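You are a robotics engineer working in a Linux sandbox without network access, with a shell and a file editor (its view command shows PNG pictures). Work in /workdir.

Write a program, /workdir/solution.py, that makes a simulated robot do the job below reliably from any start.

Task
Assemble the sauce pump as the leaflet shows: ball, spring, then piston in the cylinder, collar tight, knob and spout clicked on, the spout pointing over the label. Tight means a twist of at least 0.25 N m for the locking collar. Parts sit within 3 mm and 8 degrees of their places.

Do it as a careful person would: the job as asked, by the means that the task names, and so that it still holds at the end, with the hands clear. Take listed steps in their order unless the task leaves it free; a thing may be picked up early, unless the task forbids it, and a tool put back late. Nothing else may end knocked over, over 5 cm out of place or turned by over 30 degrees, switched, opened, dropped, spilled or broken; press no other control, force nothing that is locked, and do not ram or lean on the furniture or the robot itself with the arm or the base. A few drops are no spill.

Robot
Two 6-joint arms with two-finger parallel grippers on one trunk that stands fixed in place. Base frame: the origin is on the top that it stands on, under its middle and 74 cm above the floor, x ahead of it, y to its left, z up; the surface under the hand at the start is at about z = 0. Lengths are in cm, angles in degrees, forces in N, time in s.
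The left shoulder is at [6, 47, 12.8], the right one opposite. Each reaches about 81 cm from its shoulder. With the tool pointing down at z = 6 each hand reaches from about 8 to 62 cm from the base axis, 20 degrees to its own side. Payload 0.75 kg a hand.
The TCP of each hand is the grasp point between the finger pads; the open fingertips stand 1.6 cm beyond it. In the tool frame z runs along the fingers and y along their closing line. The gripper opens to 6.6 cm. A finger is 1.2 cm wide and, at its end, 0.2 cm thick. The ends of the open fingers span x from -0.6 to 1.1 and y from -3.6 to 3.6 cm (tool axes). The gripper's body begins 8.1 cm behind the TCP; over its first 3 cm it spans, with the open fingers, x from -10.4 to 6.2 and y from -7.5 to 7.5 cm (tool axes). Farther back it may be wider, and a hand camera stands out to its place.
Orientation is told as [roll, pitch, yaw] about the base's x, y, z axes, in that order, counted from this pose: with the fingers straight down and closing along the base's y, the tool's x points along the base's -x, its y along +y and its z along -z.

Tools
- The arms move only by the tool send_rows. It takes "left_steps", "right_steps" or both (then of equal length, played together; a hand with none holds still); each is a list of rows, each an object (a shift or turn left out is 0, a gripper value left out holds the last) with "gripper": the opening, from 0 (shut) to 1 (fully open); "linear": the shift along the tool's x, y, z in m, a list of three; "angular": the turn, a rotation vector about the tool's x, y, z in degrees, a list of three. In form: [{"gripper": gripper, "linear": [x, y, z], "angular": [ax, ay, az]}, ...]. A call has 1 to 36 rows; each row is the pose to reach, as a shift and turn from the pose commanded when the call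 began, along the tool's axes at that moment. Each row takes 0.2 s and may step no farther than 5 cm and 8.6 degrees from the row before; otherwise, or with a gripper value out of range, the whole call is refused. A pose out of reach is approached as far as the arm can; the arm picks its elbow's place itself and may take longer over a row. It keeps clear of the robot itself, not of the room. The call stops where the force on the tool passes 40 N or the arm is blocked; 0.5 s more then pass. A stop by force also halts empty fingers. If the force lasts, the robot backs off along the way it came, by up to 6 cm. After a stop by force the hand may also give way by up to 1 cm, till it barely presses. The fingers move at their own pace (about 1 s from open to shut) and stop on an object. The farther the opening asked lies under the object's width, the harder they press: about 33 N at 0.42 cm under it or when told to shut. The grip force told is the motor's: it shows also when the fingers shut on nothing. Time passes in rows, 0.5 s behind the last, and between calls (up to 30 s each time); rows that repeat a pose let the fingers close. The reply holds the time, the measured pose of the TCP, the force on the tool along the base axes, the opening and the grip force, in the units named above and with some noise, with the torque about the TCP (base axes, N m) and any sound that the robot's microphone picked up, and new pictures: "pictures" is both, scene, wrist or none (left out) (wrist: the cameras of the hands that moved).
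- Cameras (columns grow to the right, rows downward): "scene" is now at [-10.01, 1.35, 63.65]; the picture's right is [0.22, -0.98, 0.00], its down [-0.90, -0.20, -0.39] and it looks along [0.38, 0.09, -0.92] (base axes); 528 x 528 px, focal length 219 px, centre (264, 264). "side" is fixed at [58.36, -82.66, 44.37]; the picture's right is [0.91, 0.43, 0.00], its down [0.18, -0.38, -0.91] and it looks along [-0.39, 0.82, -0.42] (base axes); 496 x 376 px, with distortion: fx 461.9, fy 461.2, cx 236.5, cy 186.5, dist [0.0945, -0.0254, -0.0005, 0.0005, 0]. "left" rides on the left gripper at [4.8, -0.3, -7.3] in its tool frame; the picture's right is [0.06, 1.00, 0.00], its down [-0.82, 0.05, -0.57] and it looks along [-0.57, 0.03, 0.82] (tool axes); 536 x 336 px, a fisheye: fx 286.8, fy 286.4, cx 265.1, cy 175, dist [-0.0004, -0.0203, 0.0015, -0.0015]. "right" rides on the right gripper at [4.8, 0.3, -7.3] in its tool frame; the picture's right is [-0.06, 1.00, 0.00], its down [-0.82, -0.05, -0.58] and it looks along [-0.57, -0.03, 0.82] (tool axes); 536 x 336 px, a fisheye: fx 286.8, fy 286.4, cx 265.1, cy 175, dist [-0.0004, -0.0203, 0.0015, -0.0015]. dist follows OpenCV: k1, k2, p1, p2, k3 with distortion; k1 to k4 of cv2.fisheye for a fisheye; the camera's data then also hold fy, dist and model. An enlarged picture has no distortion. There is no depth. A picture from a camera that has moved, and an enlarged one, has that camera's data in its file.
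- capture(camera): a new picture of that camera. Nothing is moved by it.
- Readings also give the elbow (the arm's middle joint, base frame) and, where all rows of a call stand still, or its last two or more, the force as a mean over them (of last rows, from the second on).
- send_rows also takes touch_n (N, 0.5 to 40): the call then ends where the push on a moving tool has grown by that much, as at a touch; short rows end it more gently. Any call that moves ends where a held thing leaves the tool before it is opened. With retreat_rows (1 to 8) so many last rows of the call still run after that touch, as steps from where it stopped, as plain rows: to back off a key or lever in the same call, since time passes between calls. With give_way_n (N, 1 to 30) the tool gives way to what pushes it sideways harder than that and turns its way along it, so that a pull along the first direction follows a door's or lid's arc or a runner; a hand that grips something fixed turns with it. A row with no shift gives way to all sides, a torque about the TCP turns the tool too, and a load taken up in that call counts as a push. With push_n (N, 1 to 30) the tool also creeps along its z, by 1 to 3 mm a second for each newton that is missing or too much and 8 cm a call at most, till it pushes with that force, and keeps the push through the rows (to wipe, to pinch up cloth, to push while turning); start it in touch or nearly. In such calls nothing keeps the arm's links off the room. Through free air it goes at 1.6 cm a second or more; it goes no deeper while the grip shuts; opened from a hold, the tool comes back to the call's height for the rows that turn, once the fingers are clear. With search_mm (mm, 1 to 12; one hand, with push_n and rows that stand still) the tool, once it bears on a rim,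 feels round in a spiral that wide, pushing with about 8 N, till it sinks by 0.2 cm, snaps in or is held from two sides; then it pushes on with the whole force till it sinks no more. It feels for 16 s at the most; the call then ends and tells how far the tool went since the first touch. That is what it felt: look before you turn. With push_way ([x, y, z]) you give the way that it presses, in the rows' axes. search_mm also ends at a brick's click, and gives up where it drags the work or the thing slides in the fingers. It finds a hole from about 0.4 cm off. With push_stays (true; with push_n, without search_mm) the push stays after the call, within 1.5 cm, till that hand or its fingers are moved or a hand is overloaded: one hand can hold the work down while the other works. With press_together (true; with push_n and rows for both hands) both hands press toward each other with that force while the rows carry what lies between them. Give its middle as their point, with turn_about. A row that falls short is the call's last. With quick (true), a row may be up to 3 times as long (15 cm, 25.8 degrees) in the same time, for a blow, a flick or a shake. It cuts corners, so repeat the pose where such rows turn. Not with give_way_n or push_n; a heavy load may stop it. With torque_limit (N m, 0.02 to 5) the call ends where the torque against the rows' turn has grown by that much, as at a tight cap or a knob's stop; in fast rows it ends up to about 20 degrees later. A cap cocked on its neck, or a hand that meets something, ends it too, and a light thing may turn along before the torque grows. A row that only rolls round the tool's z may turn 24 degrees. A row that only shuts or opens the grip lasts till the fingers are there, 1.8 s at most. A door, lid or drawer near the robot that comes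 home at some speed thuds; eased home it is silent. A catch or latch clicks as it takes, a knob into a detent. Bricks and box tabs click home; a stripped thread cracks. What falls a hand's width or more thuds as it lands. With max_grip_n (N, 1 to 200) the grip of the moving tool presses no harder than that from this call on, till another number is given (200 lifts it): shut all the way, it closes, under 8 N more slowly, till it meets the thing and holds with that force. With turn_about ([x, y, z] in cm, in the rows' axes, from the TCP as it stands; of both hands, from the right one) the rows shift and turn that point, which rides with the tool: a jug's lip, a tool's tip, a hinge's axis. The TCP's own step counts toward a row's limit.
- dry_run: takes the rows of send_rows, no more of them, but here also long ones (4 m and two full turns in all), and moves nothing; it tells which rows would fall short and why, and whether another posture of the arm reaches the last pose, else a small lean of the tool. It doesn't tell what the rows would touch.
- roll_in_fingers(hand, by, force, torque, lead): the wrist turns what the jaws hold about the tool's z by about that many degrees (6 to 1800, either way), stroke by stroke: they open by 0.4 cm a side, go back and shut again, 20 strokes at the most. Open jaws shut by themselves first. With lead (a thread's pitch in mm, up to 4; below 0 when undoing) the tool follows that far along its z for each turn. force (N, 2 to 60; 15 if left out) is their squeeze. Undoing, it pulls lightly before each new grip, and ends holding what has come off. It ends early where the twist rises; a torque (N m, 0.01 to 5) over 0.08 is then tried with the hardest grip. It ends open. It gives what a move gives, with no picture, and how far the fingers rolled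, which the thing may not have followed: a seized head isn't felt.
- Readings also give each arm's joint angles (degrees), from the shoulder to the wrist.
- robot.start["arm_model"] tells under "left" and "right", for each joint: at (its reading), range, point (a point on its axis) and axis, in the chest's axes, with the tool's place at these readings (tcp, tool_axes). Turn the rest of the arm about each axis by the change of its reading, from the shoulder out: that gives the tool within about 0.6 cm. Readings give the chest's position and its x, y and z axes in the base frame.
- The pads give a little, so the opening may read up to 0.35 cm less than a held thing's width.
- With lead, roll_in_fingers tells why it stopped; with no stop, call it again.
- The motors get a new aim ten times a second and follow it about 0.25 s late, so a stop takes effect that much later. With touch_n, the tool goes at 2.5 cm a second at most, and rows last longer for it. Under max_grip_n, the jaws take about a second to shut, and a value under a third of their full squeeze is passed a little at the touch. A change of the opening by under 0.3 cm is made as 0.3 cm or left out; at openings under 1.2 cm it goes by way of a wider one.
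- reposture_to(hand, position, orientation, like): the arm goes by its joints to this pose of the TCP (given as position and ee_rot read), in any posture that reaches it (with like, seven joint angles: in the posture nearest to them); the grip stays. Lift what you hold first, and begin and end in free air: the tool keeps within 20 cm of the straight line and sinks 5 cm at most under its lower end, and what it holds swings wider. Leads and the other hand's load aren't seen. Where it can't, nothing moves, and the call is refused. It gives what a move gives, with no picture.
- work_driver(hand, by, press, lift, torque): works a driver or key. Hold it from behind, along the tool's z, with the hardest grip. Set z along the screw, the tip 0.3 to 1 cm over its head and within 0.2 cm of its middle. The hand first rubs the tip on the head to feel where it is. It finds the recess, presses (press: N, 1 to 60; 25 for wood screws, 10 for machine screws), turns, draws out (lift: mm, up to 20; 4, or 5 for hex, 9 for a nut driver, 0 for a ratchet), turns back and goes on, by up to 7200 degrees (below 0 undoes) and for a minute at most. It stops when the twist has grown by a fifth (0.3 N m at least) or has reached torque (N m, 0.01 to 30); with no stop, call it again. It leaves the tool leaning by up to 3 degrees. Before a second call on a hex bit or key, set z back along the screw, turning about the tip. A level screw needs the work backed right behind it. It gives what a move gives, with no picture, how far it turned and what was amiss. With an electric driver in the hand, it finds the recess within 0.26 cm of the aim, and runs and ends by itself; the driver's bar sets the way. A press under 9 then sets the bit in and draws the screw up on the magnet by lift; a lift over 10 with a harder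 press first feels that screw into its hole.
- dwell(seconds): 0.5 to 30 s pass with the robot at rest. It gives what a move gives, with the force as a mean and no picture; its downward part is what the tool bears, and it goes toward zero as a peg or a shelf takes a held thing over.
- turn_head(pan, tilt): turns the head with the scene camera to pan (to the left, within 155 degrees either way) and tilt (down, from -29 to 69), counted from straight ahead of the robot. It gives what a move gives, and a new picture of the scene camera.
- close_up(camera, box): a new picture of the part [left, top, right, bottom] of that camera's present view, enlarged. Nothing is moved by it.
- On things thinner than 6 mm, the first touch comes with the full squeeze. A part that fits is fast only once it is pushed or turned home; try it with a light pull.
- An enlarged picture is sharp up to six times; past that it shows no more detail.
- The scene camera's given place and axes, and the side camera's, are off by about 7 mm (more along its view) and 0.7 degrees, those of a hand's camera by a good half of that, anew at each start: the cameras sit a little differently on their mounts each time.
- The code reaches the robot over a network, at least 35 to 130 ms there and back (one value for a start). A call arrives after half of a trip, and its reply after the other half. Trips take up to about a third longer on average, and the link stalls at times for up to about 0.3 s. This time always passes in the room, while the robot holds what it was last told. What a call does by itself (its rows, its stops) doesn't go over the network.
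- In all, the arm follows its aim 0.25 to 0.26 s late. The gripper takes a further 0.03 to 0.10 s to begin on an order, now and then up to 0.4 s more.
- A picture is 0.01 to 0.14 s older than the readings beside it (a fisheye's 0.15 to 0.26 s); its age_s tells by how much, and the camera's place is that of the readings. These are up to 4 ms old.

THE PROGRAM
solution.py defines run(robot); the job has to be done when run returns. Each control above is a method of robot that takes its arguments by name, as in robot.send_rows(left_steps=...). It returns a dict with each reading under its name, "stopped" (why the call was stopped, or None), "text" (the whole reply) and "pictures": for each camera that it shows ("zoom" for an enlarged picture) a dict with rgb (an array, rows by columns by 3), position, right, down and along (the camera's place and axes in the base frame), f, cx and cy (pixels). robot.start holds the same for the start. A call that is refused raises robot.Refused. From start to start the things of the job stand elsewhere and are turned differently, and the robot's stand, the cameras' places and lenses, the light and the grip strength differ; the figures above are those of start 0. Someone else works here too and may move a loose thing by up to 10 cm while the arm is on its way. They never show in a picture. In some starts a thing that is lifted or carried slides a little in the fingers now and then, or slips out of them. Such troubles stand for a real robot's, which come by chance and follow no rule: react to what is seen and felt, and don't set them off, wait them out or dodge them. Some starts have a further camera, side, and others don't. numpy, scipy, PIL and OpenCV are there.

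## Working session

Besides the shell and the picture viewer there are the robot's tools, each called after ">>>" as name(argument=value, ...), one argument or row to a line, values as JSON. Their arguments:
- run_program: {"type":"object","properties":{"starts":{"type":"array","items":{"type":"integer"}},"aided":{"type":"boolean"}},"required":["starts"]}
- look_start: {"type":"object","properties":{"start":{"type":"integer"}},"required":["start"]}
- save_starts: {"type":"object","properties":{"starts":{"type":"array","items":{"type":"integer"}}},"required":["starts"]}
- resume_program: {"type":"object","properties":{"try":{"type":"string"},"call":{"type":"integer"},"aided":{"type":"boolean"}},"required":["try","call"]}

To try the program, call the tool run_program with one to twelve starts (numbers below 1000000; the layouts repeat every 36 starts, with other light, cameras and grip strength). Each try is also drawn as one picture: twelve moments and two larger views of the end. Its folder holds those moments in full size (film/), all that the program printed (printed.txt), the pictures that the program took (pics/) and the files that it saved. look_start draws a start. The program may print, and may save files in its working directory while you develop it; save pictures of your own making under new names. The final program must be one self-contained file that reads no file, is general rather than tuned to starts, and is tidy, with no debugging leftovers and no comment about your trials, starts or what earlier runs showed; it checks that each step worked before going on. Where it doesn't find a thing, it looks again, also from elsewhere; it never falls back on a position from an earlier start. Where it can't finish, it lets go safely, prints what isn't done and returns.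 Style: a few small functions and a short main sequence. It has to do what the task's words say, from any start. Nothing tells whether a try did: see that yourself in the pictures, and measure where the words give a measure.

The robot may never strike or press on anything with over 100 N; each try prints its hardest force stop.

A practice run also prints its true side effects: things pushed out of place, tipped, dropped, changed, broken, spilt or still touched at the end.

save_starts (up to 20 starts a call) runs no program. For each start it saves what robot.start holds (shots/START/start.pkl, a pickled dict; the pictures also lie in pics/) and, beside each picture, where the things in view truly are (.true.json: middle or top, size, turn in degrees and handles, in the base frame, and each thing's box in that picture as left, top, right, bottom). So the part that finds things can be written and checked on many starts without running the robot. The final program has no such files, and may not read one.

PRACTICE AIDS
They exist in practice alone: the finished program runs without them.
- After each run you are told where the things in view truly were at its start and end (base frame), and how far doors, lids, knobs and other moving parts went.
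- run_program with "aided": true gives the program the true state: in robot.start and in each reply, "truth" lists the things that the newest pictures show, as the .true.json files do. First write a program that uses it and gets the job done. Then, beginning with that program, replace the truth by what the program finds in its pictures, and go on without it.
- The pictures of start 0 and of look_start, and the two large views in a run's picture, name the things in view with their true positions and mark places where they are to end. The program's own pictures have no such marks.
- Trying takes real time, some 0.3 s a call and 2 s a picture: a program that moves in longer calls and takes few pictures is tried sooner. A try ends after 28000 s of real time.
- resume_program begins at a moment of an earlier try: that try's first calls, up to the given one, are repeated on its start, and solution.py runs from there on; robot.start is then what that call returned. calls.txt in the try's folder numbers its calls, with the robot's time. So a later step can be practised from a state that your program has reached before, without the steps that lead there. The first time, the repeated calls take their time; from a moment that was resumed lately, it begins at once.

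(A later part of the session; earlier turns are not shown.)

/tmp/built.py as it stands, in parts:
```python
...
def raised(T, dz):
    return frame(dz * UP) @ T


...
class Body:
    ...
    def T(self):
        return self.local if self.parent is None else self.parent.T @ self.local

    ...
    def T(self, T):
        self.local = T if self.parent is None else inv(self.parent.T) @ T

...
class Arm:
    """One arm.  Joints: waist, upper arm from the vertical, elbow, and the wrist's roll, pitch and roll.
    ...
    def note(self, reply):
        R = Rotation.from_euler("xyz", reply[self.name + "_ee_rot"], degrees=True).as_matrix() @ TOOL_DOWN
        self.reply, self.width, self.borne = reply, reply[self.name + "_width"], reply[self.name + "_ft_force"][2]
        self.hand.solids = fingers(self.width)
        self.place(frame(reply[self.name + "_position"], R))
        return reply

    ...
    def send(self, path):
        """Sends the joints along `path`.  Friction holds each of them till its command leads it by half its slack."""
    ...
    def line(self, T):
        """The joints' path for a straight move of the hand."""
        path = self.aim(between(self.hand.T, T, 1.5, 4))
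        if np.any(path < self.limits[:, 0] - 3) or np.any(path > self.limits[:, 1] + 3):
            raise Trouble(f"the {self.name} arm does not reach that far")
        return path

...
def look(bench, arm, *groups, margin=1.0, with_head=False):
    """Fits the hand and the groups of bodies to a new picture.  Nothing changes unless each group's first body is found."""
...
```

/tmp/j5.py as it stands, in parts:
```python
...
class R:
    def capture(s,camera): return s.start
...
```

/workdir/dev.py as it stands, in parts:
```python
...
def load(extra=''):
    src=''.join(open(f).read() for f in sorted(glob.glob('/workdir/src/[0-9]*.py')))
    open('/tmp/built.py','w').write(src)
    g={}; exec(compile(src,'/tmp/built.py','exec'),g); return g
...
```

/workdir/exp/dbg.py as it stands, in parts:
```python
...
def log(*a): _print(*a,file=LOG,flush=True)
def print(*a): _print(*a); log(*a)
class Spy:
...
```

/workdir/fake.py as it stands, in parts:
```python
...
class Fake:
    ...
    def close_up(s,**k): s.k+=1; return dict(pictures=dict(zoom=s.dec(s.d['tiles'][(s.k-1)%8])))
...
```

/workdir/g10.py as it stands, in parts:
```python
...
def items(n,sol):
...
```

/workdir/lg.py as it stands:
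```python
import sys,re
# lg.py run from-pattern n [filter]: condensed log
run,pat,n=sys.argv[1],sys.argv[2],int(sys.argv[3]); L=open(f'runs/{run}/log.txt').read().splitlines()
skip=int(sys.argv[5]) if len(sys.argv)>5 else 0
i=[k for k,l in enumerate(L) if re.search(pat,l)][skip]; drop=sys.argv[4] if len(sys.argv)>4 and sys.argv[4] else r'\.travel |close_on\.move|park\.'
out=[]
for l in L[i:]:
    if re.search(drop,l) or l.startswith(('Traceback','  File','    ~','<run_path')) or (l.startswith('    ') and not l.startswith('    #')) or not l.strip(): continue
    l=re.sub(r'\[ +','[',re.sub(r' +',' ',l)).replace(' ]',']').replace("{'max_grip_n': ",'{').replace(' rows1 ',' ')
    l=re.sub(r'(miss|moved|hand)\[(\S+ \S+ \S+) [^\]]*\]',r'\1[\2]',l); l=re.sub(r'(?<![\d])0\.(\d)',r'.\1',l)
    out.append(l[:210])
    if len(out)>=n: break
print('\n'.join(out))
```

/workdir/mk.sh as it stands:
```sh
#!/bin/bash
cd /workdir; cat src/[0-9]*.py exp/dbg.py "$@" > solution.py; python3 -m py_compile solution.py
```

>>> run_program(
  starts=[0,10,11,2,9],
  aided=true,
)

```text
start 0: the program ran to its end; ended at 384 s after 219 calls; force stops 0; side effects: none; picture: runs/036_start0/film.png
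truly, at the start (base frame, cm): sauce pump stand middle [37.2, -12.0, 4.3], turned -108.0 degrees; sauce jar middle [13.8, 3.4, 4.3], turned -94.0 degrees; pump lid middle [25.9, 42.4, 1.6], turned 153.0 degrees; pump cylinder middle [17.7, -24.4, 5.4], turned 126.0 degrees; valve ball middle [28.5, -28.0, 2.8], turned -90.0 degrees; pump spring middle [24.4, -12.4, 2.4], turned 117.0 degrees; pump piston middle [6.7, -25.3, 3.9], turned -130.0 degrees; locking collar middle [47.6, 21.6, 1.4], turned -48.0 degrees; plunger knob middle [35.1, 3.9, 1.4], turned -126.0 degrees; pump spout middle [39.0, -28.3, 0.9], turned 104.0 degrees; leaflet middle [59.9, -23.9, 13.3], turned -92.0 degrees
truly, at the end (base frame, cm): sauce pump stand middle [37.2, -11.9, 4.3], turned -108.0 degrees; sauce jar middle [37.4, -11.9, 5.7], turned 74.0 degrees; pump lid middle [37.5, -11.9, 10.9], turned -106.0 degrees; pump cylinder middle [17.7, -24.4, 5.4], turned 126.0 degrees; valve ball middle [28.5, -28.0, 2.8], turned -90.0 degrees; pump spring middle [24.4, -12.4, 2.4], turned 117.0 degrees; pump piston middle [6.7, -25.3, 3.9], turned -130.0 degrees; locking collar middle [47.6, 21.6, 1.4], turned -48.0 degrees; plunger knob middle [35.1, 3.9, 1.4], turned -126.0 degrees; pump spout middle [39.0, -28.3, 0.9], turned 104.0 degrees; tined rotor middle [31.0, 85.5, 6.1], turned -90.0 degrees
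Trouble: the lid does not sit right.
The pump is assembled.

start 10: the program ran to its end; ended at 349 s after 233 calls; force stops 1, the hardest at 40 N; side effects: none; picture: runs/036_start10/film.png
truly, at the start (base frame, cm): sauce pump stand middle [17.2, -20.2, 4.3], turned -132.0 degrees; sauce jar middle [12.3, 15.8, 4.3], turned -21.0 degrees; pump lid middle [28.5, 36.2, 1.6], turned -81.0 degrees; pump cylinder middle [37.6, -34.7, 5.4], turned 41.0 degrees; valve ball middle [28.5, -18.0, 2.8], turned -90.0 degrees; pump spring middle [21.9, -7.4, 2.4], turned -56.0 degrees; pump piston middle [34.7, -12.5, 3.9], turned -106.0 degrees; locking collar middle [28.3, 24.7, 1.4], turned -63.0 degrees; plunger knob middle [52.6, 31.3, 1.4], turned 77.0 degrees; pump spout middle [35.5, -7.1, 0.9], turned -100.0 degrees; leaflet middle [58.3, -18.5, 13.3], turned -94.0 degrees
truly, at the end (base frame, cm): sauce pump stand middle [17.6, -24.2, 4.3], turned -136.0 degrees; sauce jar middle [17.5, -24.0, 5.7], turned 44.0 degrees; pump lid middle [28.5, 36.2, 1.6], turned -81.0 degrees; pump cylinder middle [37.6, -34.7, 5.4], turned 41.0 degrees; valve ball middle [28.5, -18.0, 2.8], turned -90.0 degrees; pump spring middle [21.9, -7.4, 2.4], turned -56.0 degrees; pump piston middle [34.7, -12.5, 3.9], turned -106.0 degrees; locking collar middle [28.3, 24.7, 1.4], turned -63.0 degrees; plunger knob middle [52.6, 31.3, 1.4], turned 77.0 degrees; pump spout middle [35.5, -7.1, 0.9], turned -100.0 degrees; tined rotor middle [31.0, 95.5, 6.1], turned -90.0 degrees
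Trouble: the right arm was stopped: stopped in row 2 (right hand): the force on the tool passed its limit at 40 N (the readings are from after the stop); the commanded pose is now the measured one.
Trouble: the right arm was stopped: stopped in row 1 (right hand): the held thing left the tool; the commanded pose is now the measured one.
Trouble: no hand gets at the jar.
Trouble: no hand gets at the jar.
Trouble: no hand gets at the jar.
Trouble: no hand gets at the jar.
Not done: fitting the jar, fitting the lid, fitting the cylinder, fitting the ball, fitting the spring, fitting the piston, fitting the collar, tightening the collar, fitting the knob, fitting the spout.

start 11: the program ran to its end; ended at 375 s after 246 calls; force stops 0; side effects: none; picture: runs/036_start11/film.png
truly, at the start (base frame, cm): sauce pump stand middle [29.5, -6.6, 4.3], turned -88.0 degrees; sauce jar middle [22.5, 10.2, 4.3], turned 50.0 degrees; pump lid middle [10.7, 29.7, 1.6], turned 134.0 degrees; pump cylinder middle [41.7, -16.1, 5.4], turned 21.0 degrees; valve ball middle [28.5, -28.0, 2.8], turned -90.0 degrees; pump spring middle [18.6, -35.5, 2.4], turned -9.0 degrees; pump piston middle [11.5, -12.3, 3.9], turned -60.0 degrees; locking collar middle [35.3, 41.8, 1.4], turned 71.0 degrees; plunger knob middle [43.3, 18.6, 1.4], turned 146.0 degrees; pump spout middle [35.5, -29.7, 0.9], turned -113.0 degrees; leaflet middle [57.7, -27.3, 13.3], turned -92.0 degrees
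truly, at the end (base frame, cm): sauce pump stand middle [29.5, -6.6, 4.3], turned -88.0 degrees; sauce jar middle [29.6, -6.4, 5.7], turned -88.0 degrees; pump lid middle [29.8, -6.5, 11.3], turned -91.0 degrees; pump cylinder middle [41.7, -16.1, 5.4], turned 21.0 degrees; valve ball middle [28.5, -28.0, 2.8], turned -90.0 degrees; pump spring middle [18.6, -35.5, 2.4], turned -9.0 degrees; pump piston middle [11.5, -12.3, 3.9], turned -60.0 degrees; locking collar middle [35.3, 41.8, 1.4], turned 71.0 degrees; plunger knob middle [43.3, 18.6, 1.4], turned 146.0 degrees; pump spout middle [35.5, -29.7, 0.9], turned -113.0 degrees; tined rotor middle [31.0, 85.5, 6.1], turned -90.0 degrees
Trouble: the lid is not where it was.
Trouble: the lid does not go in.
Trouble: the lid or the jar is not to be seen.
The pump is assembled.

start 2: the program ran to its end; ended at 295 s after 184 calls; force stops 0; side effects: none; picture: runs/036_start2/film.png
truly, at the start (base frame, cm): sauce pump stand middle [18.7, -4.7, 4.3], turned -101.0 degrees; sauce jar middle [44.4, 0.7, 4.3], turned -142.0 degrees; pump lid middle [33.6, 20.2, 1.6], turned -153.0 degrees; pump cylinder middle [20.0, -17.0, 5.4], turned -163.0 degrees; valve ball middle [28.5, -28.0, 2.8], turned -90.0 degrees; pump spring middle [19.8, -41.9, 2.4], turned -157.0 degrees; pump piston middle [39.3, -18.2, 3.9], turned 140.0 degrees; locking collar middle [15.9, 8.3, 1.4], turned 117.0 degrees; plunger knob middle [33.3, 43.6, 1.4], turned 7.0 degrees; pump spout middle [35.2, -37.1, 0.9], turned -15.0 degrees; leaflet middle [53.8, -34.0, 13.3], turned -93.0 degrees
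truly, at the end (base frame, cm): sauce pump stand middle [24.7, -4.6, 4.3], turned -101.0 degrees; sauce jar middle [24.9, -4.5, 5.7], turned -102.0 degrees; pump lid middle [25.0, -4.5, 10.9], turned -103.0 degrees; pump cylinder middle [20.0, -17.0, 5.4], turned -163.0 degrees; valve ball middle [28.5, -28.0, 2.8], turned -90.0 degrees; pump spring middle [19.8, -41.9, 2.4], turned -157.0 degrees; pump piston middle [39.3, -18.2, 3.9], turned 140.0 degrees; locking collar middle [15.9, 8.3, 1.4], turned 117.0 degrees; plunger knob middle [33.3, 43.6, 1.4], turned 7.0 degrees; pump spout middle [35.2, -37.1, 0.9], turned -15.0 degrees; tined rotor middle [31.0, 85.5, 6.1], turned -90.0 degrees; leaflet middle [53.8, -34.0, 13.3], turned -93.0 degrees
Trouble: the jar is not where it was.
The pump is assembled.

start 9: the program ran to its end; ended at 236 s after 148 calls; force stops 0; side effects: none; picture: runs/036_start9/film.png
truly, at the start (base frame, cm): sauce pump stand middle [21.9, -1.1, 4.3], turned 162.0 degrees; sauce jar middle [24.3, 15.5, 4.3], turned -95.0 degrees; pump lid middle [22.9, 34.5, 1.6], turned -7.0 degrees; pump cylinder middle [12.3, -14.3, 5.4], turned 12.0 degrees; valve ball middle [23.5, -23.0, 2.8], turned -90.0 degrees; pump spring middle [19.3, -21.8, 2.4], turned 142.0 degrees; pump piston middle [35.2, -12.8, 3.9], turned -126.0 degrees; locking collar middle [5.0, 18.2, 1.4], turned -94.0 degrees; plunger knob middle [42.1, 38.9, 1.4], turned -118.0 degrees; pump spout middle [33.5, -21.6, 0.9], turned 131.0 degrees; leaflet middle [52.7, -22.0, 13.3], turned -82.0 degrees
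truly, at the end (base frame, cm): sauce pump stand middle [22.0, -1.1, 4.3], turned 162.0 degrees; sauce jar middle [22.0, -0.9, 5.7], turned 162.0 degrees; pump lid middle [21.9, -0.8, 10.9], turned 162.0 degrees; pump cylinder middle [12.3, -14.3, 5.4], turned 12.0 degrees; valve ball middle [23.5, -23.0, 2.8], turned -90.0 degrees; pump spring middle [19.3, -21.8, 2.4], turned 142.0 degrees; pump piston middle [35.2, -12.8, 3.9], turned -126.0 degrees; locking collar middle [5.0, 18.2, 1.4], turned -94.0 degrees; plunger knob middle [42.1, 38.9, 1.4], turned -118.0 degrees; pump spout middle [33.5, -21.6, 0.9], turned 131.0 degrees
The pump is assembled.
```

```bash
cd /workdir; python3 lg.py 036_start10 'pick jar' 70
```

```text
 pick jar right seat cost 11.2 w.3 lean 40 [73. 55. 48. 40. 76. 83.]
 #81 r grip {200} moved[-.17 -.02 .04] z23.52 F[.4, 1.1, -6.6] Mz-.05 w2.63
 look11 #87 close_on r ok hand[.1 .02 -.01] jar:.43/221[-.68 .14 0.]t0/0
 look12 #89 close_on r ok hand[-.1 -.09 -.2] jar:.43/190[-.64 -.03 .02]t0/0
 #95 r grip {200} moved[.02 -.05 .11] z8.44 F[5.9, 21.0, -.7] Mz.0 w.14
 #96 r lift.move rows3 miss[.08 -.01 -.53] p[9.99 9.19 10.91] F[-1.3, -.8, -8.5] w.14
 look13 #101 insert r ok hand[-.04 0. -.04] stand:.71/366[-.78 -.03 -.05]t0/0 jar:.58/623[-.75 .08 .03]t2/2
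 #102 r insert.move rows10 miss[.12 .06 .18] p[22.13 -28.37 21.35] F[10.0, 11.0, 2.2] w.14
 #103 r insert.move rows2 miss[.06 -.02 -.02] p[22.08 -28.45 19.46] F[1.0, 2.2, 4.0] w.14
 #104 r insert.lower miss[.02 .03 -.08] p[22.04 -28.41 19.03] F[1.6, 1.4, 5.1] w.14
 #105 r insert.lower miss[.02 .01 .02] p[22.03 -28.43 18.7] F[1.7, .9, 3.8] w.14
 #106 r insert.lower miss[-.02 .01 -.09] p[21.99 -28.43 18.39] F[8.4, 9.2, 1.4] w.14
 look14 #108 insert r ok hand[.03 -.03 .01] jar:.57/557[-.88 .13 -.03]t0/1 stand:.57/176[-.8 .06 -.05]t0/0
 #109 r lean_in.move rows3 miss[-.1 .01 -.06] p[21.57 -29.2 19.01] F[8.3, 8.3, 1.2] w.2
 ! 110 send_rows {'stopped': 'stopped in row 2 (right hand): the force on the tool passed its limit at 40 N (the readings are from after the stop)'}
 #110 r lean_in.move rows2 miss[.23 .26 1.32] p[21.89 -28.95 18.29] F[-2.8, -3.3, -4.6] w.17
Trouble: the right arm was stopped: stopped in row 2 (right hand): the force on the tool passed its limit at 40 N (the readings are from after the stop); the commanded pose is now the measured one.
 #111 l grip {200} moved[-.45 -.05 .09] z25.83 F[2.5, 1.0, 3.6] Mz.02 w6.61
 #112 l let_go.move rows4 miss[.22 .2 -.3] p[27.76 57.6 30.52] F[-7.2, -5.1, -10.4] w6.61
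 #113 l lift.move rows3 miss[.14 .09 -.16] p[27.9 57.7 33.36] F[-7.6, -3.6, -11.3] w6.61
 #114 r grip {200} moved[0. .04 .06] z18.36 F[-3.1, -1.9, -3.9] Mz.03 w.14
 #115 r lift.move rows3 miss[-.03 -.12 .42] p[21.86 -29.03 21.78] F[.8, .2, -9.1] w.14
 survey # 127 leaflet:.82 rack:.39 lid:.75[-.5 -.2 -.1] stand:.52[-.8 .1 -0.] knob:.74[-.7 -.2 -0.] collar:.71[-.6 -.1 -0.] cylinder:.72[-1.1 .3 -0.] spring:.66[-.8 .1 -.1] piston:.64[-1. .2 -0.] ball:.51[-.9 .
 look15 #133 insert r ok hand[.06 .02 -.04] stand:.74/375[-.79 .02 -.05]t0/0 jar:.56/640[-.83 .06 -0.]t11/11
 #134 r insert.move rows10 miss[-.04 .08 .04] p[21.64 -28.7 20.61] F[8.5, 8.8, 3.1] w.14
 #135 r insert.move miss[.01 .04 .08] p[21.69 -28.75 20.14] F[8.1, 8.5, 1.9] w.14
 #136 r insert.lower miss[-.01 -.1 -.2] p[21.67 -28.88 19.59] F[2.9, 3.2, 4.6] w.14
 #137 r insert.lower miss[-.02 .01 .02] p[21.66 -28.78 19.27] F[1.7, .5, 4.5] w.14
 #138 r insert.lower miss[-0. .05 .06] p[21.68 -28.74 19.13] F[1.2, 1.3, 4.5] w.14
 look16 #140 insert r ok hand[.14 -.11 -.12] jar:.56/651[-.75 .14 -.16]t0/0 stand:.62/178[-.78 .14 -.05]t0/0
 #141 r lean_in.move rows3 miss[-.08 .04 -.05] p[21.26 -29.64 19.47] F[8.3, 7.3, 2.0] w.14
 #142 r lean_in.move rows2 miss[-.09 .05 .09] p[21.24 -29.64 17.51] F[.8, 1.4, 3.5] w.14
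 #143 r lean_in.move miss[-.06 .15 -.05] p[21.26 -30.6 17.37] F[9.4, 9.5, 1.9] w.14
 #144 r lean_in.move rows3 miss[-0. .01 -.03] p[21.7 -29.2 16.93] F[-6.2, -5.9, -4.8] w.14
 #145 r lean_in.move miss[-.02 -.22 .01] p[21.7 -28.94 16.57] F[-6.8, -7.2, -3.0] w.14
 #146 r insert.lower miss[.03 .14 .04] p[21.73 -28.8 16.26] F[1.8, 1.3, 5.0] w.14
 #147 r insert.lower miss[-.04 -.02 -.06] p[21.68 -28.82 15.85] F[2.3, 1.0, 4.5] w.14
 #148 r insert.lower miss[0. .03 -.1] p[21.69 -28.79 15.41] F[.9, -.2, 4.0] w.14
 ! 149 send_rows {'stopped': 'stopped in row 1 (right hand): the held thing left the tool'}
 #149 r insert.lower miss[-.01 .08 .07] p[21.67 -28.71 15.13] F[-2.7, -2.7, -2.3] w.0
Trouble: the right arm was stopped: stopped in row 1 (right hand): the held thing left the tool; the commanded pose is now the measured one.
 #150 l grip {200} moved[-.15 -.12 -0.] z25.75 F[.6, 1.4, .9] Mz-.03 w6.61
 #151 l let_go.move rows4 miss[.16 .11 -.26] p[28.07 57.24 30.48] F[-6.9, -5.2, -10.6] w6.61
 #152 l lift.move rows3 miss[.06 .17 -.08] p[28.13 57.41 33.4] F[-7.7, -4.4, -11.1] w6.61
 #153 r grip {200} moved[.02 .01 .03] z15.16 F[-2.4, -1.5, -2.6] Mz.0 w.0
 #154 r grip {200} moved[0. .01 0.] z15.16 F[.4, -.3, 1.6] Mz.02 w2.6
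 #155 r let_go.move rows4 miss[-.21 -.14 .38] p[23.39 -27.35 19.92] F[-8.9, -8.1, -4.5] w2.6
 #156 r lift.move rows3 miss[.2 .03 -.04] p[23.59 -27.32 22.88] F[-.8, .0, -7.0] w2.6
 survey # 168 leaflet:.82 rack:.35 lid:.74[-.5 -.2 -0.] stand:.52[-.8 .2 -.1] knob:.74[-.7 -.2 -0.] collar:.70[-.6 -.1 -0.] cylinder:.74[-1.1 .3 -0.] spring:.68[-.8 .1 -.1] piston:.63[-1. .2 -0.] ball:.35[-1. .
Trouble: no hand gets at the jar.
 #169 l grip {200} moved[-.09 -.09 -.1] z25.49 F[4.8, 2.1, 1.9] Mz.03 w6.61
 #170 l let_go.move rows4 miss[-.06 -.09 -.04] p[28.24 57.01 30.44] F[-8.3, -4.0, -9.4] w6.61
 #171 l lift.move rows3 miss[-.02 .09 .12] p[28.22 57.11 33.56] F[-7.6, -3.7, -11.9] w6.61
 #172 r grip {200} moved[-.16 .04 -.09] z25.29 F[5.3, -2.4, 2.0] Mz-.01 w2.6
 #173 r let_go.move rows4 miss[.11 .05 -.07] p[27.26 -56.95 30.22] F[-8.0, 2.6, -9.3] w2.6
 #174 r lift.move rows3 miss[.02 -0. -.06] p[27.28 -56.95 33.16] F[-7.2, 3.4, -9.5] w2.6
 survey # 184 leaflet:.83 rack:.35 lid:.75[-.5 -.2 -0.] stand:.52[-.8 .2 -.1] knob:.75[-.7 -.2 -.1] collar:.71[-.6 -.1 -0.] cylinder:.74[-1.1 .3 -0.] spring:.68[-.8 .1 -.1] piston:.64[-1. .2 -0.] ball:.49[-.9 .
Trouble: no hand gets at the jar.
 #185 l grip {200} moved[-.06 -.06 -.12] z25.60 F[6.7, 4.1, 3.3] Mz-.02 w6.61
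 #186 l let_go.move rows4 miss[0. -.07 -0.] p[28.06 57.1 30.59] F[-7.6, -5.1, -9.7] w6.61
 #187 l lift.move rows2 miss[-.1 .11 -.07] p[27.96 57.21 33.52] F[-7.0, -4.3, -11.3] w6.61
 #188 r grip {200} moved[-.06 .03 -.14] z25.51 F[5.9, -1.8, 2.9] Mz.02 w2.6
 #189 r let_go.move rows4 miss[-.05 .08 .02] p[27.28 -56.66 30.52] F[-8.0, 2.4, -8.8] w2.6
 #190 r lift.move rows3 miss[.01 .02 -0.] p[27.29 -56.63 33.52] F[-8.1, 3.0, -10.3] w2.6
 survey # 200 leaflet:.82 rack:.34 lid:.75[-.5 -.2 -0.] stand:.52[-.8 .2 -.1] knob:.74[-.7 -.2 -.1] collar:.72[-.6 -.1 -0.] cylinder:.74[-1.1 .3 -0.] spring:.68[-.8 .1 -.1] piston:.63[-1. .2 -0.] ball:.45[-.9 .
Trouble: no hand gets at the jar.
 #201 l grip {200} moved[-.04 -.03 -.13] z25.62 F[5.2, 2.3, 3.7] Mz.02 w6.61
 #202 l let_go.move rows4 miss[-.06 -.13 .16] p[28.09 57.21 30.77] F[-9.0, -2.9, -10.1] w6.61
 #203 l lift.move rows2 miss[.05 -.04 -.04] p[28.14 57.16 33.73] F[-7.9, -4.1, -11.7] w6.61
 #204 r grip {200} moved[-.04 .04 -.04] z25.53 F[5.7, -2.0, 3.4] Mz-.03 w2.6
```

```bash
cd /workdir; python3 lg.py 036_start11 '== put_in_jar' 90 '\.travel |close_on\.move|park\.|lift\.'
```

```text
== put_in_jar True call 104 pics 26 clock 171.1 cpu 20 jar[29.5, -6.7, 5.7]y-88.0t0
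 pick lid left seat cost 4.6 w3.74 lean 20 [-58. 1. 135. -25. 57. 132.]
 #105 l grip {200} moved[-.38 -.07 .07] z25.97 F[-.9, -1.9, -1.6] Mz.04 w5.8
 look13 #115 close_on l FAIL hand[-.18 .09 -.01] lid:.11/202[-6.5 .08 -.05]t0/0
Trouble: the lid is not where it was.
 #116 l grip {200} moved[.09 -.12 -.02] z8.63 F[1.9, .1, 5.5] Mz-.07 w5.8
 #117 l let_go.move rows4 miss[-.01 .15 -.12] p[14.51 27.67 13.21] F[-1.3, -1.3, -8.6] w5.8
 #119 r grip {200} moved[-.26 .03 -.04] z25.39 F[3.2, -1.4, .3] Mz-.01 w2.62
 #120 r let_go.move rows4 miss[.01 -.1 -.12] p[28.79 -57.75 30.27] F[-6.1, 4.3, -9.2] w2.62
 survey # 133 leaflet:.53 rack:.83 stand:.44[1.3 -.5 -0.] knob:.76[1.5 -.6 -.1] collar:.75[1.4 -.7 -0.] cylinder:.48[1.6 -.6 -0.] spring:.73[1.6 -.7 -.1] piston:.58[1.4 -.6 0.] ball:.58[1.5 -.5 0.] spout:.64[1.
 pick lid left seat cost 4.9 w3.74 lean 20 [-45. 11. 123. -18. 63. 146.]
 #134 l grip {200} moved[-.01 .12 .16] z25.84 F[-.9, -.4, -3.6] Mz.01 w5.8
 look14 #138 close_on l ok hand[-.12 .02 -.09] lid:.78/226[1.02 -.76 -.04]t0/0
 look15 #141 close_on l ok hand[-.14 .12 -.08] lid:.78/217[1.07 -.63 -.03]t0/0
 #147 l grip {200} moved[.01 -.01 -.04] z2.99 F[3.1, .6, 7.3] Mz.13 w3.68
 look16 #154 insert l ok hand[-.38 .05 -.02] jar:.48/322[1.4 -.62 .02]t0/0 stand:.63/126[1.37 -.63 -.04]t0/0 lid:.80/345[.99 -.7 .38]t1/1
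 #155 l insert.move rows6 miss[.25 0. -.41] p[32.98 -7.32 15.11] F[-7.9, 19.2, -6.9] w3.68
 #156 l insert.move miss[-.01 -.2 -.51] p[32.72 -7.52 15.01] F[12.7, -24.4, 2.1] w3.68
 #157 l insert.move miss[-.1 .02 .13] p[32.63 -7.3 15.65] F[10.3, -24.6, 1.9] w3.68
 #158 l insert.move miss[-.02 .06 -.02] p[32.71 -7.26 15.] F[2.2, -8.0, 3.4] w3.68
 #159 l insert.lower miss[.04 .01 0.] p[32.77 -7.31 14.65] F[-3.5, 5.1, -1.6] w3.68
 #160 l insert.lower miss[-.01 -.02 -.14] p[32.72 -7.34 14.16] F[1.2, -1.7, 2.2] w3.68
 #161 l insert.lower miss[-.02 -.01 .14] p[32.71 -7.33 14.1] F[2.1, -2.7, 3.2] w3.68
 look17 #163 insert l ok hand[.02 .01 -.07] lid:.68/330[1.21 -.6 .36]t1/1 jar:.57/110[1.44 -.62 .02]t0/0 stand:.64/221[1.4 -.61 -.03]t0/0
 #164 l lean_in.move rows3 miss[.06 .11 -.15] p[32.98 -7.17 15.22] F[9.3, -19.0, -1.1] w3.68
 #165 l lean_in.move miss[.06 -.02 -.17] p[32.98 -7.29 15.19] F[10.4, -18.1, -.9] w3.68
 #166 l lean_in.move miss[-.03 .07 -.13] p[32.89 -7.2 15.24] F[-1.4, 1.1, -10.0] w3.68
 #167 l lean_in.move miss[-.02 -.07 .58] p[32.91 -7.34 14.42] F[1.4, -3.9, 3.7] w3.68
 #168 l lean_in.move miss[.5 -.17 .2] p[32.65 -6.72 14.03] F[13.0, -22.1, .5] w3.68
 #169 l lean_in.move rows3 miss[.35 -.05 .96] p[32.75 -7.03 13.44] F[-2.6, 9.2, -1.5] w3.68
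 #170 l lean_in.move miss[-.04 .08 .72] p[32.73 -7.24 13.37] F[-5.1, 13.0, 4.9] w3.68
 #171 l insert.lower miss[-.04 .06 .34] p[32.73 -7.26 13.36] F[-2.7, 7.7, 12.0] w3.68
Trouble: the lid does not go in.
 #172 r grip {200} moved[-.16 .1 .01] z25.70 F[1.6, -.8, .1] Mz.01 w2.62
 #173 r let_go.move rows4 miss[.15 -.11 -.23] p[29.06 -57.77 30.46] F[-7.9, 3.0, -8.5] w2.62
 #175 l grip {200} moved[-.02 -.04 .02] z13.38 F[-3.6, 10.1, 10.7] Mz.08 w3.68
 survey # 190 leaflet:.53 rack:.83 stand:.44[1.4 -.6 -0.] knob:.76[1.5 -.6 -.1] collar:.75[1.4 -.7 -0.] cylinder:.48[1.6 -.6 -0.] spring:.74[1.6 -.7 -.1] piston:.58[1.4 -.6 0.] ball:.58[1.5 -.5 0.] spout:.64[1.
 look18 #196 insert l FAIL hand[-.06 -.03 .02] jar:.47/361[1.44 -.72 .02]t0/0 stand:.65/174[1.4 -.61 -.03]t0/0 lid:.33/344[.97 -.03 .58]t1/20
Trouble: the lid or the jar is not to be seen.
 #197 r grip {200} moved[-.13 .03 -.1] z25.28 F[4.3, -2.0, 1.0] Mz.0 w2.62
 #198 r let_go.move rows4 miss[-.07 .02 .01] p[29.05 -57.61 30.29] F[-6.8, 1.7, -9.8] w2.62
 #200 l grip {200} moved[.08 -.17 .07] z15.10 F[-6.8, 10.6, -4.7] Mz.01 w3.7
 survey # 214 leaflet:.53 rack:.82 stand:.44[1.4 -.6 -0.] knob:.76[1.5 -.6 -.1] collar:.76[1.4 -.7 -0.] cylinder:.48[1.6 -.6 -0.] spring:.73[1.6 -.7 -.1] piston:.58[1.4 -.6 0.] ball:.59[1.6 -.5 0.] spout:.65[1.
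 look19 #220 insert l ok hand[-.13 -.15 -.53] jar:.46/360[1.43 -.44 .03]t0/0 stand:.66/175[1.38 -.39 -.03]t0/0 lid:.35/346[1.18 -.89 -.28]t3/21
 #221 l insert.move rows5 miss[.31 -.23 -.15] p[32.88 -6.8 15.67] F[-9.3, 22.0, -9.8] w3.7
 #222 l insert.move miss[.16 -.11 -.47] p[32.74 -6.68 15.35] F[13.6, -23.9, 2.9] w3.7
 #223 l insert.move miss[-.03 -.09 .17] p[32.54 -6.66 15.98] F[11.9, -23.1, 2.1] w3.7
 #224 l insert.move miss[-.14 -.03 -.02] p[32.43 -6.6 15.29] F[11.9, -25.5, 2.7] w3.7
 #225 l insert.lower miss[-.01 .07 .07] p[32.56 -6.5 15.01] F[12.2, -25.1, 3.0] w3.7
 #226 l insert.lower miss[.09 .02 .09] p[32.67 -6.55 14.75] F[-4.4, 7.9, -3.1] w3.7
 #227 l insert.lower miss[.09 -.05 .22] p[32.66 -6.62 14.62] F[3.6, -6.2, 5.0] w3.7
 #228 l insert.lower miss[.01 -.02 -.09] p[32.58 -6.59 14.22] F[13.3, -23.4, 3.0] w3.7
 look20 #230 insert l ok hand[.02 .12 .1] lid:.35/325[1.25 -.75 -.06]t3/18 jar:.49/90[1.45 -.72 .02]t0/0 stand:.55/230[1.4 -.47 -.03]t0/0
 #231 l lean_in.move rows2 miss[-.01 -.01 -.33] p[32.77 -6.66 15.27] F[11.1, -20.3, 1.7] w3.7
 #232 l lean_in.move miss[-.03 .01 -.08] p[32.75 -6.65 15.51] F[11.0, -21.5, 1.2] w3.7
 #233 l lean_in.move miss[.01 -.05 .38] p[32.78 -6.7 14.44] F[1.9, -4.1, 4.1] w3.7
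 #234 l lean_in.move miss[.24 -.1 -.1] p[32.24 -6.02 13.97] F[11.5, -21.1, -.2] w3.73
 #235 l lean_in.move rows3 miss[.17 -.03 .86] p[32.46 -6.42 13.64] F[-6.7, 11.3, -2.7] w3.7
 #236 l lean_in.move miss[-.11 .05 .49] p[32.55 -6.68 13.44] F[-7.3, 16.3, 1.0] w3.7
 #237 l insert.lower miss[-.06 -.06 .26] p[32.59 -6.79 13.35] F[3.4, -7.8, 14.3] w3.73
 #238 l grip {200} moved[-.49 -.23 -.63] z12.72 F[-.4, -4.8, 10.2] Mz.03 w5.8
 #239 l let_go.move rows4 miss[.27 .28 -.61] p[31.77 -5.61 16.95] F[-1.5, 1.7, -7.7] w5.82
 look21 #241 inspect l ok hand[.1 -.12 -.16] lid:.35/268[1.31 -.54 -.09]t2/18 jar:.34/29[1.32 -.64 .03]t0/0 stand:.54/215[1.33 -.4 -.03]t0/0
 inspect lid [.02 -.14 0.] 179.0 lid[29.8, -6.5, 11.3]y-91.0t18
== put_in_lid True call 241 pics 64 clock 362.2 cpu 36 lid[29.8, -6.5, 11.3]y-91.0t18
== rest True call 245 pics 64 clock 375.4 cpu 36
The pump is assembled.
FINAL lid[-.1 .3 .4]y-3t18 cylinder[9.9 10.1 -2.8]y0t0 ball[21.4 -3.5 -1.2]y-0t0 spring[28.5 -13.7 -5.2]y0t0 piston[5.1 -20. -10.]y0t0 collar[-48.2 5.7 -11.4]y0t0 knob[-24.7 12.9 -16.7]y-0t0 spout[23.3 11.7 -12
```

```bash
cd /workdir; sed -n 105,112p runs/036_start10/calls.txt | cut -c1-400; cat > /tmp/e1.py <<'E'
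def run(robot):
    robot=Spy(robot); now=robot.start; robot.start=pickle.load(open('/workdir/shots/10/start.pkl','rb')); a=Arm(robot,'right'); a.q=None; a.note(now)
    for k in range(9):
        r=robot.close_up(camera='scene',box=[300,250,460,410]); t=robot.truth
        print(k,a.hand.p,a.reply['right_ft_force'],a.width,*[f"{n}{t[n]['centre']}y{t[n]['yaw']}t{t[n]['tilt']}" for n in('jar','stand')])
        a.send(a.line(raised(a.hand.T,-0.27)))
E
./mk.sh /tmp/e1.py
```

```text
105 214.7 s send_rows
106 215.5 s send_rows
107 215.6 s capture
108 215.7 s close_up
109 217.4 s send_rows
110 218.6 s send_rows
111 219.4 s send_rows
112 220.9 s send_rows
```

>>> resume_program(
  try="036_start10",
  call=109,
  aided=true,
)

```text
start 10: the program ran to its end; ended at 226 s after 18 calls; force stops 1, the hardest at 40 N; side effects: pump jar is still touched; picture: runs/037_start10/film.png
truly, at the start (base frame, cm): sauce pump stand middle [17.2, -20.2, 4.3], turned -132.0 degrees; sauce jar middle [12.3, 15.8, 4.3], turned -21.0 degrees; pump lid middle [28.5, 36.2, 1.6], turned -81.0 degrees; pump cylinder middle [37.6, -34.7, 5.4], turned 41.0 degrees; valve ball middle [28.5, -18.0, 2.8], turned -90.0 degrees; pump spring middle [21.9, -7.4, 2.4], turned -56.0 degrees; pump piston middle [34.7, -12.5, 3.9], turned -106.0 degrees; locking collar middle [28.3, 24.7, 1.4], turned -63.0 degrees; plunger knob middle [52.6, 31.3, 1.4], turned 77.0 degrees; pump spout middle [35.5, -7.1, 0.9], turned -100.0 degrees; leaflet middle [58.3, -18.5, 13.3], turned -94.0 degrees
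truly, at the end (base frame, cm): sauce pump stand middle [17.6, -24.2, 4.3], turned -136.0 degrees; sauce jar middle [18.5, -25.0, 11.6], turned 47.0 degrees; pump lid middle [28.5, 36.2, 1.6], turned -81.0 degrees; pump cylinder middle [37.6, -34.7, 5.4], turned 41.0 degrees; valve ball middle [28.5, -18.0, 2.8], turned -90.0 degrees; pump spring middle [21.9, -7.4, 2.4], turned -56.0 degrees; pump piston middle [34.7, -12.5, 3.9], turned -106.0 degrees; locking collar middle [28.3, 24.7, 1.4], turned -63.0 degrees; plunger knob middle [52.6, 31.3, 1.4], turned 77.0 degrees; pump spout middle [35.5, -7.1, 0.9], turned -100.0 degrees; leaflet middle [58.3, -18.5, 13.3], turned -94.0 degrees; tined rotor middle [31.0, 95.5, 6.1], turned -90.0 degrees
0 [ 22.48 -29.07  18.79] [9.1, 9.5, 1.6] 0.2 jar[18.5, -25.3, 12.2]y46.0t16 stand[17.6, -24.1, 4.3]y-136.0t0
1 [ 22.46 -29.07  18.76] [9.4, 11.5, 15.5] 0.2 jar[18.4, -25.3, 12.1]y46.0t15 stand[17.6, -24.1, 4.3]y-136.0t0
2 [ 22.53 -28.98  18.7 ] [11.5, 11.0, 20.2] 0.2 jar[18.4, -25.3, 12.1]y47.0t15 stand[17.6, -24.2, 4.3]y-136.0t0
3 [ 22.55 -28.9   18.65] [13.1, 12.8, 25.1] 0.2 jar[18.4, -25.2, 12.0]y47.0t15 stand[17.6, -24.2, 4.3]y-136.0t0
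4 [ 22.6  -28.77  18.58] [16.1, 13.1, 31.4] 0.2 jar[18.4, -25.2, 11.9]y46.0t15 stand[17.6, -24.2, 4.3]y-136.0t0
5 [ 22.63 -28.7   18.43] [15.8, 14.8, 32.6] 0.2 jar[18.3, -25.2, 11.8]y47.0t14 stand[17.6, -24.2, 4.4]y-136.0t1
6 [ 22.69 -28.61  18.39] [0.6, 2.5, 2.4] 0.22 jar[18.4, -25.1, 11.8]y47.0t14 stand[17.6, -24.2, 4.3]y-136.0t0
7 [ 22.69 -28.61  18.39] [1.8, 2.7, 5.4] 0.22 jar[18.4, -25.1, 11.8]y47.0t14 stand[17.6, -24.2, 4.3]y-136.0t0
8 [ 22.8  -28.46  18.3 ] [7.0, 7.5, 13.1] 0.22 jar[18.4, -25.0, 11.7]y47.0t14 stand[17.6, -24.2, 4.3]y-136.0t0
```

```bash
cd /workdir; cat > /tmp/e1.py <<'E'
def run(robot):
    robot=Spy(robot); now=robot.start; robot.start=pickle.load(open('/workdir/shots/10/start.pkl','rb')); a=Arm(robot,'right'); a.q=None; a.note(now)
    T0=a.hand.T.copy()
    for k in range(24):
        r=robot.capture(camera='scene'); t=robot.truth
        print(k,a.reply['clock'],a.width,np.array(t['jar']['centre'])-a.hand.p,t['jar']['yaw'],t['jar']['tilt'])
        if a.width<0.05: break
        a.send(a.line(raised(T0,8 if k<12 else 3))); a.send(a.line(T0))
E
./mk.sh /tmp/e1.py
```

```text
(no output)
```

>>> resume_program(
  try="036_start10",
  call=106,
  aided=true,
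)

```text
start 10: the program crashed; ended at 216 s after 1 calls; force stops 0; side effects: pump jar is still touched; picture: runs/038_start10/film.png
truly, at the start (base frame, cm): sauce pump stand middle [17.2, -20.2, 4.3], turned -132.0 degrees; sauce jar middle [12.3, 15.8, 4.3], turned -21.0 degrees; pump lid middle [28.5, 36.2, 1.6], turned -81.0 degrees; pump cylinder middle [37.6, -34.7, 5.4], turned 41.0 degrees; valve ball middle [28.5, -18.0, 2.8], turned -90.0 degrees; pump spring middle [21.9, -7.4, 2.4], turned -56.0 degrees; pump piston middle [34.7, -12.5, 3.9], turned -106.0 degrees; locking collar middle [28.3, 24.7, 1.4], turned -63.0 degrees; plunger knob middle [52.6, 31.3, 1.4], turned 77.0 degrees; pump spout middle [35.5, -7.1, 0.9], turned -100.0 degrees; leaflet middle [58.3, -18.5, 13.3], turned -94.0 degrees
truly, at the end (base frame, cm): sauce pump stand middle [17.6, -24.1, 4.3], turned -136.0 degrees; sauce jar middle [17.7, -24.3, 13.7], turned 44.0 degrees; pump lid middle [28.5, 36.2, 1.6], turned -81.0 degrees; pump cylinder middle [37.6, -34.7, 5.4], turned 41.0 degrees; valve ball middle [28.5, -18.0, 2.8], turned -90.0 degrees; pump spring middle [21.9, -7.4, 2.4], turned -56.0 degrees; pump piston middle [34.7, -12.5, 3.9], turned -106.0 degrees; locking collar middle [28.3, 24.7, 1.4], turned -63.0 degrees; plunger knob middle [52.6, 31.3, 1.4], turned 77.0 degrees; pump spout middle [35.5, -7.1, 0.9], turned -100.0 degrees; leaflet middle [58.3, -18.5, 13.3], turned -94.0 degrees; tined rotor middle [31.0, 95.5, 6.1], turned -90.0 degrees
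0 215.5 0.14 [-5.13  3.99 -4.35] 44.0 1
Traceback (most recent call last):
  File "solution.py", line 1987, in run
    a.send(a.line(raised(T0,8 if k<12 else 3))); a.send(a.line(T0))
           ~~~~~~^^^^^^^^^^^^^^^^^^^^^^^^^^^^^
  File "solution.py", line 777, in line
    raise Trouble(f"the {self.name} arm does not reach that far")
<run_path>.Trouble: the right arm does not reach that far
```

```bash
cd /workdir; sed -i 's/a.send(a.line(raised(T0,8 if k<12 else 3)))/a.send(a.line(frame([3,3,2])@T0))/' /tmp/e1.py; ./mk.sh /tmp/e1.py
```

```text
(no output)
```

>>> resume_program(
  try="036_start10",
  call=106,
  aided=true,
)

```text
start 10: the program ran to its end; ended at 272 s after 64 calls; force stops 0; side effects: none; picture: runs/039_start10/film.png
truly, at the start (base frame, cm): sauce pump stand middle [17.2, -20.2, 4.3], turned -132.0 degrees; sauce jar middle [12.3, 15.8, 4.3], turned -21.0 degrees; pump lid middle [28.5, 36.2, 1.6], turned -81.0 degrees; pump cylinder middle [37.6, -34.7, 5.4], turned 41.0 degrees; valve ball middle [28.5, -18.0, 2.8], turned -90.0 degrees; pump spring middle [21.9, -7.4, 2.4], turned -56.0 degrees; pump piston middle [34.7, -12.5, 3.9], turned -106.0 degrees; locking collar middle [28.3, 24.7, 1.4], turned -63.0 degrees; plunger knob middle [52.6, 31.3, 1.4], turned 77.0 degrees; pump spout middle [35.5, -7.1, 0.9], turned -100.0 degrees; leaflet middle [58.3, -18.5, 13.3], turned -94.0 degrees
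truly, at the end (base frame, cm): sauce pump stand middle [17.7, -24.1, 4.3], turned -136.0 degrees; sauce jar middle [17.9, -24.4, 9.6], turned 44.0 degrees; pump lid middle [28.5, 36.2, 1.6], turned -81.0 degrees; pump cylinder middle [37.6, -34.7, 5.4], turned 41.0 degrees; valve ball middle [28.5, -18.0, 2.8], turned -90.0 degrees; pump spring middle [21.9, -7.4, 2.4], turned -56.0 degrees; pump piston middle [34.7, -12.5, 3.9], turned -106.0 degrees; locking collar middle [28.3, 24.7, 1.4], turned -63.0 degrees; plunger knob middle [52.6, 31.3, 1.4], turned 77.0 degrees; pump spout middle [35.5, -7.1, 0.9], turned -100.0 degrees; leaflet middle [58.3, -18.5, 13.3], turned -94.0 degrees; tined rotor middle [31.0, 95.5, 6.1], turned -90.0 degrees
0 215.5 0.14 [-5.13  3.99 -4.35] 44.0 1
1 218.3 0.14 [-5.22  3.97 -4.39] 44.0 0
2 221.1 0.14 [-5.15  4.01 -4.38] 44.0 1
3 223.8 0.14 [-5.16  4.   -4.76] 44.0 1
4 226.8 0.14 [-5.07  3.94 -4.77] 44.0 1
5 229.5 0.14 [-5.06  3.99 -4.7 ] 44.0 1
6 232.3 0.14 [-5.1   3.94 -4.76] 44.0 1
7 235.0 0.14 [-5.13  4.01 -4.82] 43.0 1
8 237.6 0.14 [-5.12  3.94 -4.78] 44.0 1
9 240.3 0.14 [-5.14  3.97 -4.79] 44.0 1
10 242.8 0.14 [-5.09  4.01 -4.84] 43.0 1
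11 245.4 0.14 [-5.07  3.95 -4.74] 44.0 1
12 248.1 0.14 [-5.16  3.95 -4.8 ] 44.0 1
13 250.7 0.14 [-5.1   4.   -4.83] 43.0 1
14 253.4 0.14 [-5.12  3.97 -4.82] 44.0 1
15 256.0 0.14 [-5.11  3.94 -4.74] 43.0 1
16 258.7 0.14 [-4.89  3.72 -5.7 ] 44.0 5
17 261.3 0.14 [-5.13  3.45 -5.69] 43.0 8
18 263.8 0.14 [-4.56  3.31 -6.3 ] 44.0 11
19 266.4 0.14 [-4.17  3.04 -6.76] 44.0 16
20 268.9 0.11 [-4.18  3.02 -6.97] 44.0 16
21 271.9 0.0 [-6.13  2.82 -9.06] 44.0 33
```

```bash
cd /workdir; cat > mstat.py <<'E'
import sys,glob,re,numpy as np
S={}
for d in sorted(x for a in sys.argv[1:] for x in glob.glob(f'runs/{a}_start*')):
    for l in open(d+'/log.txt'):
        m=re.match(r' look(\d+) #\d+ (\w+) (\w) (ok|FAIL) hand\[[^\]]*\] (.*)',l)
        if not m: continue
        for k,b in enumerate(re.finditer(r'(\w+):([\d.]+)/(\d+)(\[[^\]]*\]t(\d+)/(\d+))?',m[5])):
            if m[2] in('close_on','insert','inspect','look_into','set_down','hand_over') and int(b[3])>12:
                bad=b[4] and b[1] not in('ball',) and abs(int(b[5])-int(b[6]))>6
                S.setdefault((b[1],m[2]+('' if k==0 else '+')),[]).append((float(b[2]),bool(bad)))
for k,v in sorted(S.items()):
    g=np.array([a for a,b in v if not b]); 
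    if len(g)>3: print(*k,len(g),np.percentile(g,[0,5,15,50]).round(2),'bad',sorted(a for a,b in v if b)[-4:])
E
python3 mstat.py 033 034 036
```

```text
ball close_on 14 [0.64 0.65 0.69 0.73] bad []
ball insert 7 [0.35 0.35 0.35 0.78] bad []
ball insert+ 11 [0.32 0.33 0.34 0.43] bad []
collar close_on 34 [0.54 0.58 0.61 0.65] bad []
collar insert 7 [0.66 0.67 0.68 0.71] bad []
collar insert+ 7 [0.65 0.66 0.7  0.72] bad []
collar inspect 14 [0.59 0.6  0.61 0.67] bad []
cylinder close_on 12 [0.71 0.72 0.76 0.8 ] bad []
cylinder insert 34 [0.61 0.65 0.68 0.71] bad []
cylinder insert+ 44 [0.51 0.63 0.67 0.7 ] bad []
cylinder inspect 6 [0.66 0.67 0.68 0.72] bad []
cylinder inspect+ 7 [0.68 0.69 0.7  0.72] bad []
cylinder look_into 23 [0.66 0.66 0.68 0.69] bad []
hand close_on+ 12 [0.71 0.72 0.77 0.82] bad []
jar close_on 35 [0.31 0.43 0.49 0.62] bad [0.14, 0.19]
jar close_on+ 5 [0.64 0.64 0.64 0.68] bad []
jar insert 53 [0.3  0.34 0.46 0.57] bad [0.42, 0.48, 0.54, 0.59]
jar insert+ 34 [0.29 0.31 0.47 0.58] bad [0.48, 0.48, 0.53, 0.58]
jar inspect 12 [0.47 0.49 0.51 0.73] bad [0.13, 0.27]
jar inspect+ 13 [0.34 0.39 0.42 0.48] bad []
knob close_on 15 [0.14 0.63 0.86 0.88] bad []
knob insert 7 [0.79 0.8  0.82 0.88] bad []
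knob insert+ 7 [0.79 0.8  0.81 0.88] bad []
knob inspect 7 [0.81 0.81 0.82 0.87] bad []
lid close_on 39 [0.11 0.7  0.72 0.77] bad [0.36, 0.37, 0.4, 0.41]
lid close_on+ 22 [0.69 0.74 0.76 0.83] bad []
lid insert 33 [0.68 0.69 0.73 0.77] bad [0.3, 0.32, 0.32, 0.35]
lid insert+ 103 [0.27 0.64 0.72 0.81] bad [0.28, 0.29, 0.33, 0.35]
lid inspect 21 [0.68 0.73 0.75 0.78] bad [0.35]
lid inspect+ 41 [0.66 0.71 0.76 0.83] bad []
piston close_on 16 [0.75 0.76 0.78 0.82] bad []
piston insert 21 [0.5  0.62 0.65 0.72] bad []
piston insert+ 19 [0.48 0.49 0.59 0.7 ] bad []
piston inspect 7 [0.76 0.76 0.77 0.79] bad []
piston inspect+ 7 [0.53 0.55 0.57 0.61] bad []
rack close_on+ 19 [0.21 0.36 0.47 0.8 ] bad []
spout close_on 38 [0.2  0.39 0.46 0.64] bad [0.15, 0.17, 0.21, 0.35]
spout hand_over 6 [0.58 0.6  0.63 0.68] bad []
spout insert 6 [0.6  0.6  0.62 0.64] bad []
spout insert+ 6 [0.53 0.55 0.58 0.69] bad [0.22, 0.27, 0.34, 0.48]
spout inspect 7 [0.66 0.66 0.66 0.71] bad []
spout set_down 5 [0.54 0.55 0.58 0.68] bad []
spring close_on 16 [0.48 0.52 0.53 0.58] bad []
spring insert 9 [0.39 0.4  0.43 0.46] bad [0.48]
spring insert+ 9 [0.4  0.42 0.44 0.46] bad [0.43]
stand close_on 11 [0.24 0.44 0.66 0.82] bad []
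stand close_on+ 10 [0.82 0.86 0.91 0.96] bad []
stand insert 33 [0.17 0.49 0.7  0.85] bad []
stand insert+ 72 [0.04 0.12 0.36 0.64] bad []
stand inspect+ 41 [0.43 0.52 0.55 0.74] bad []
```

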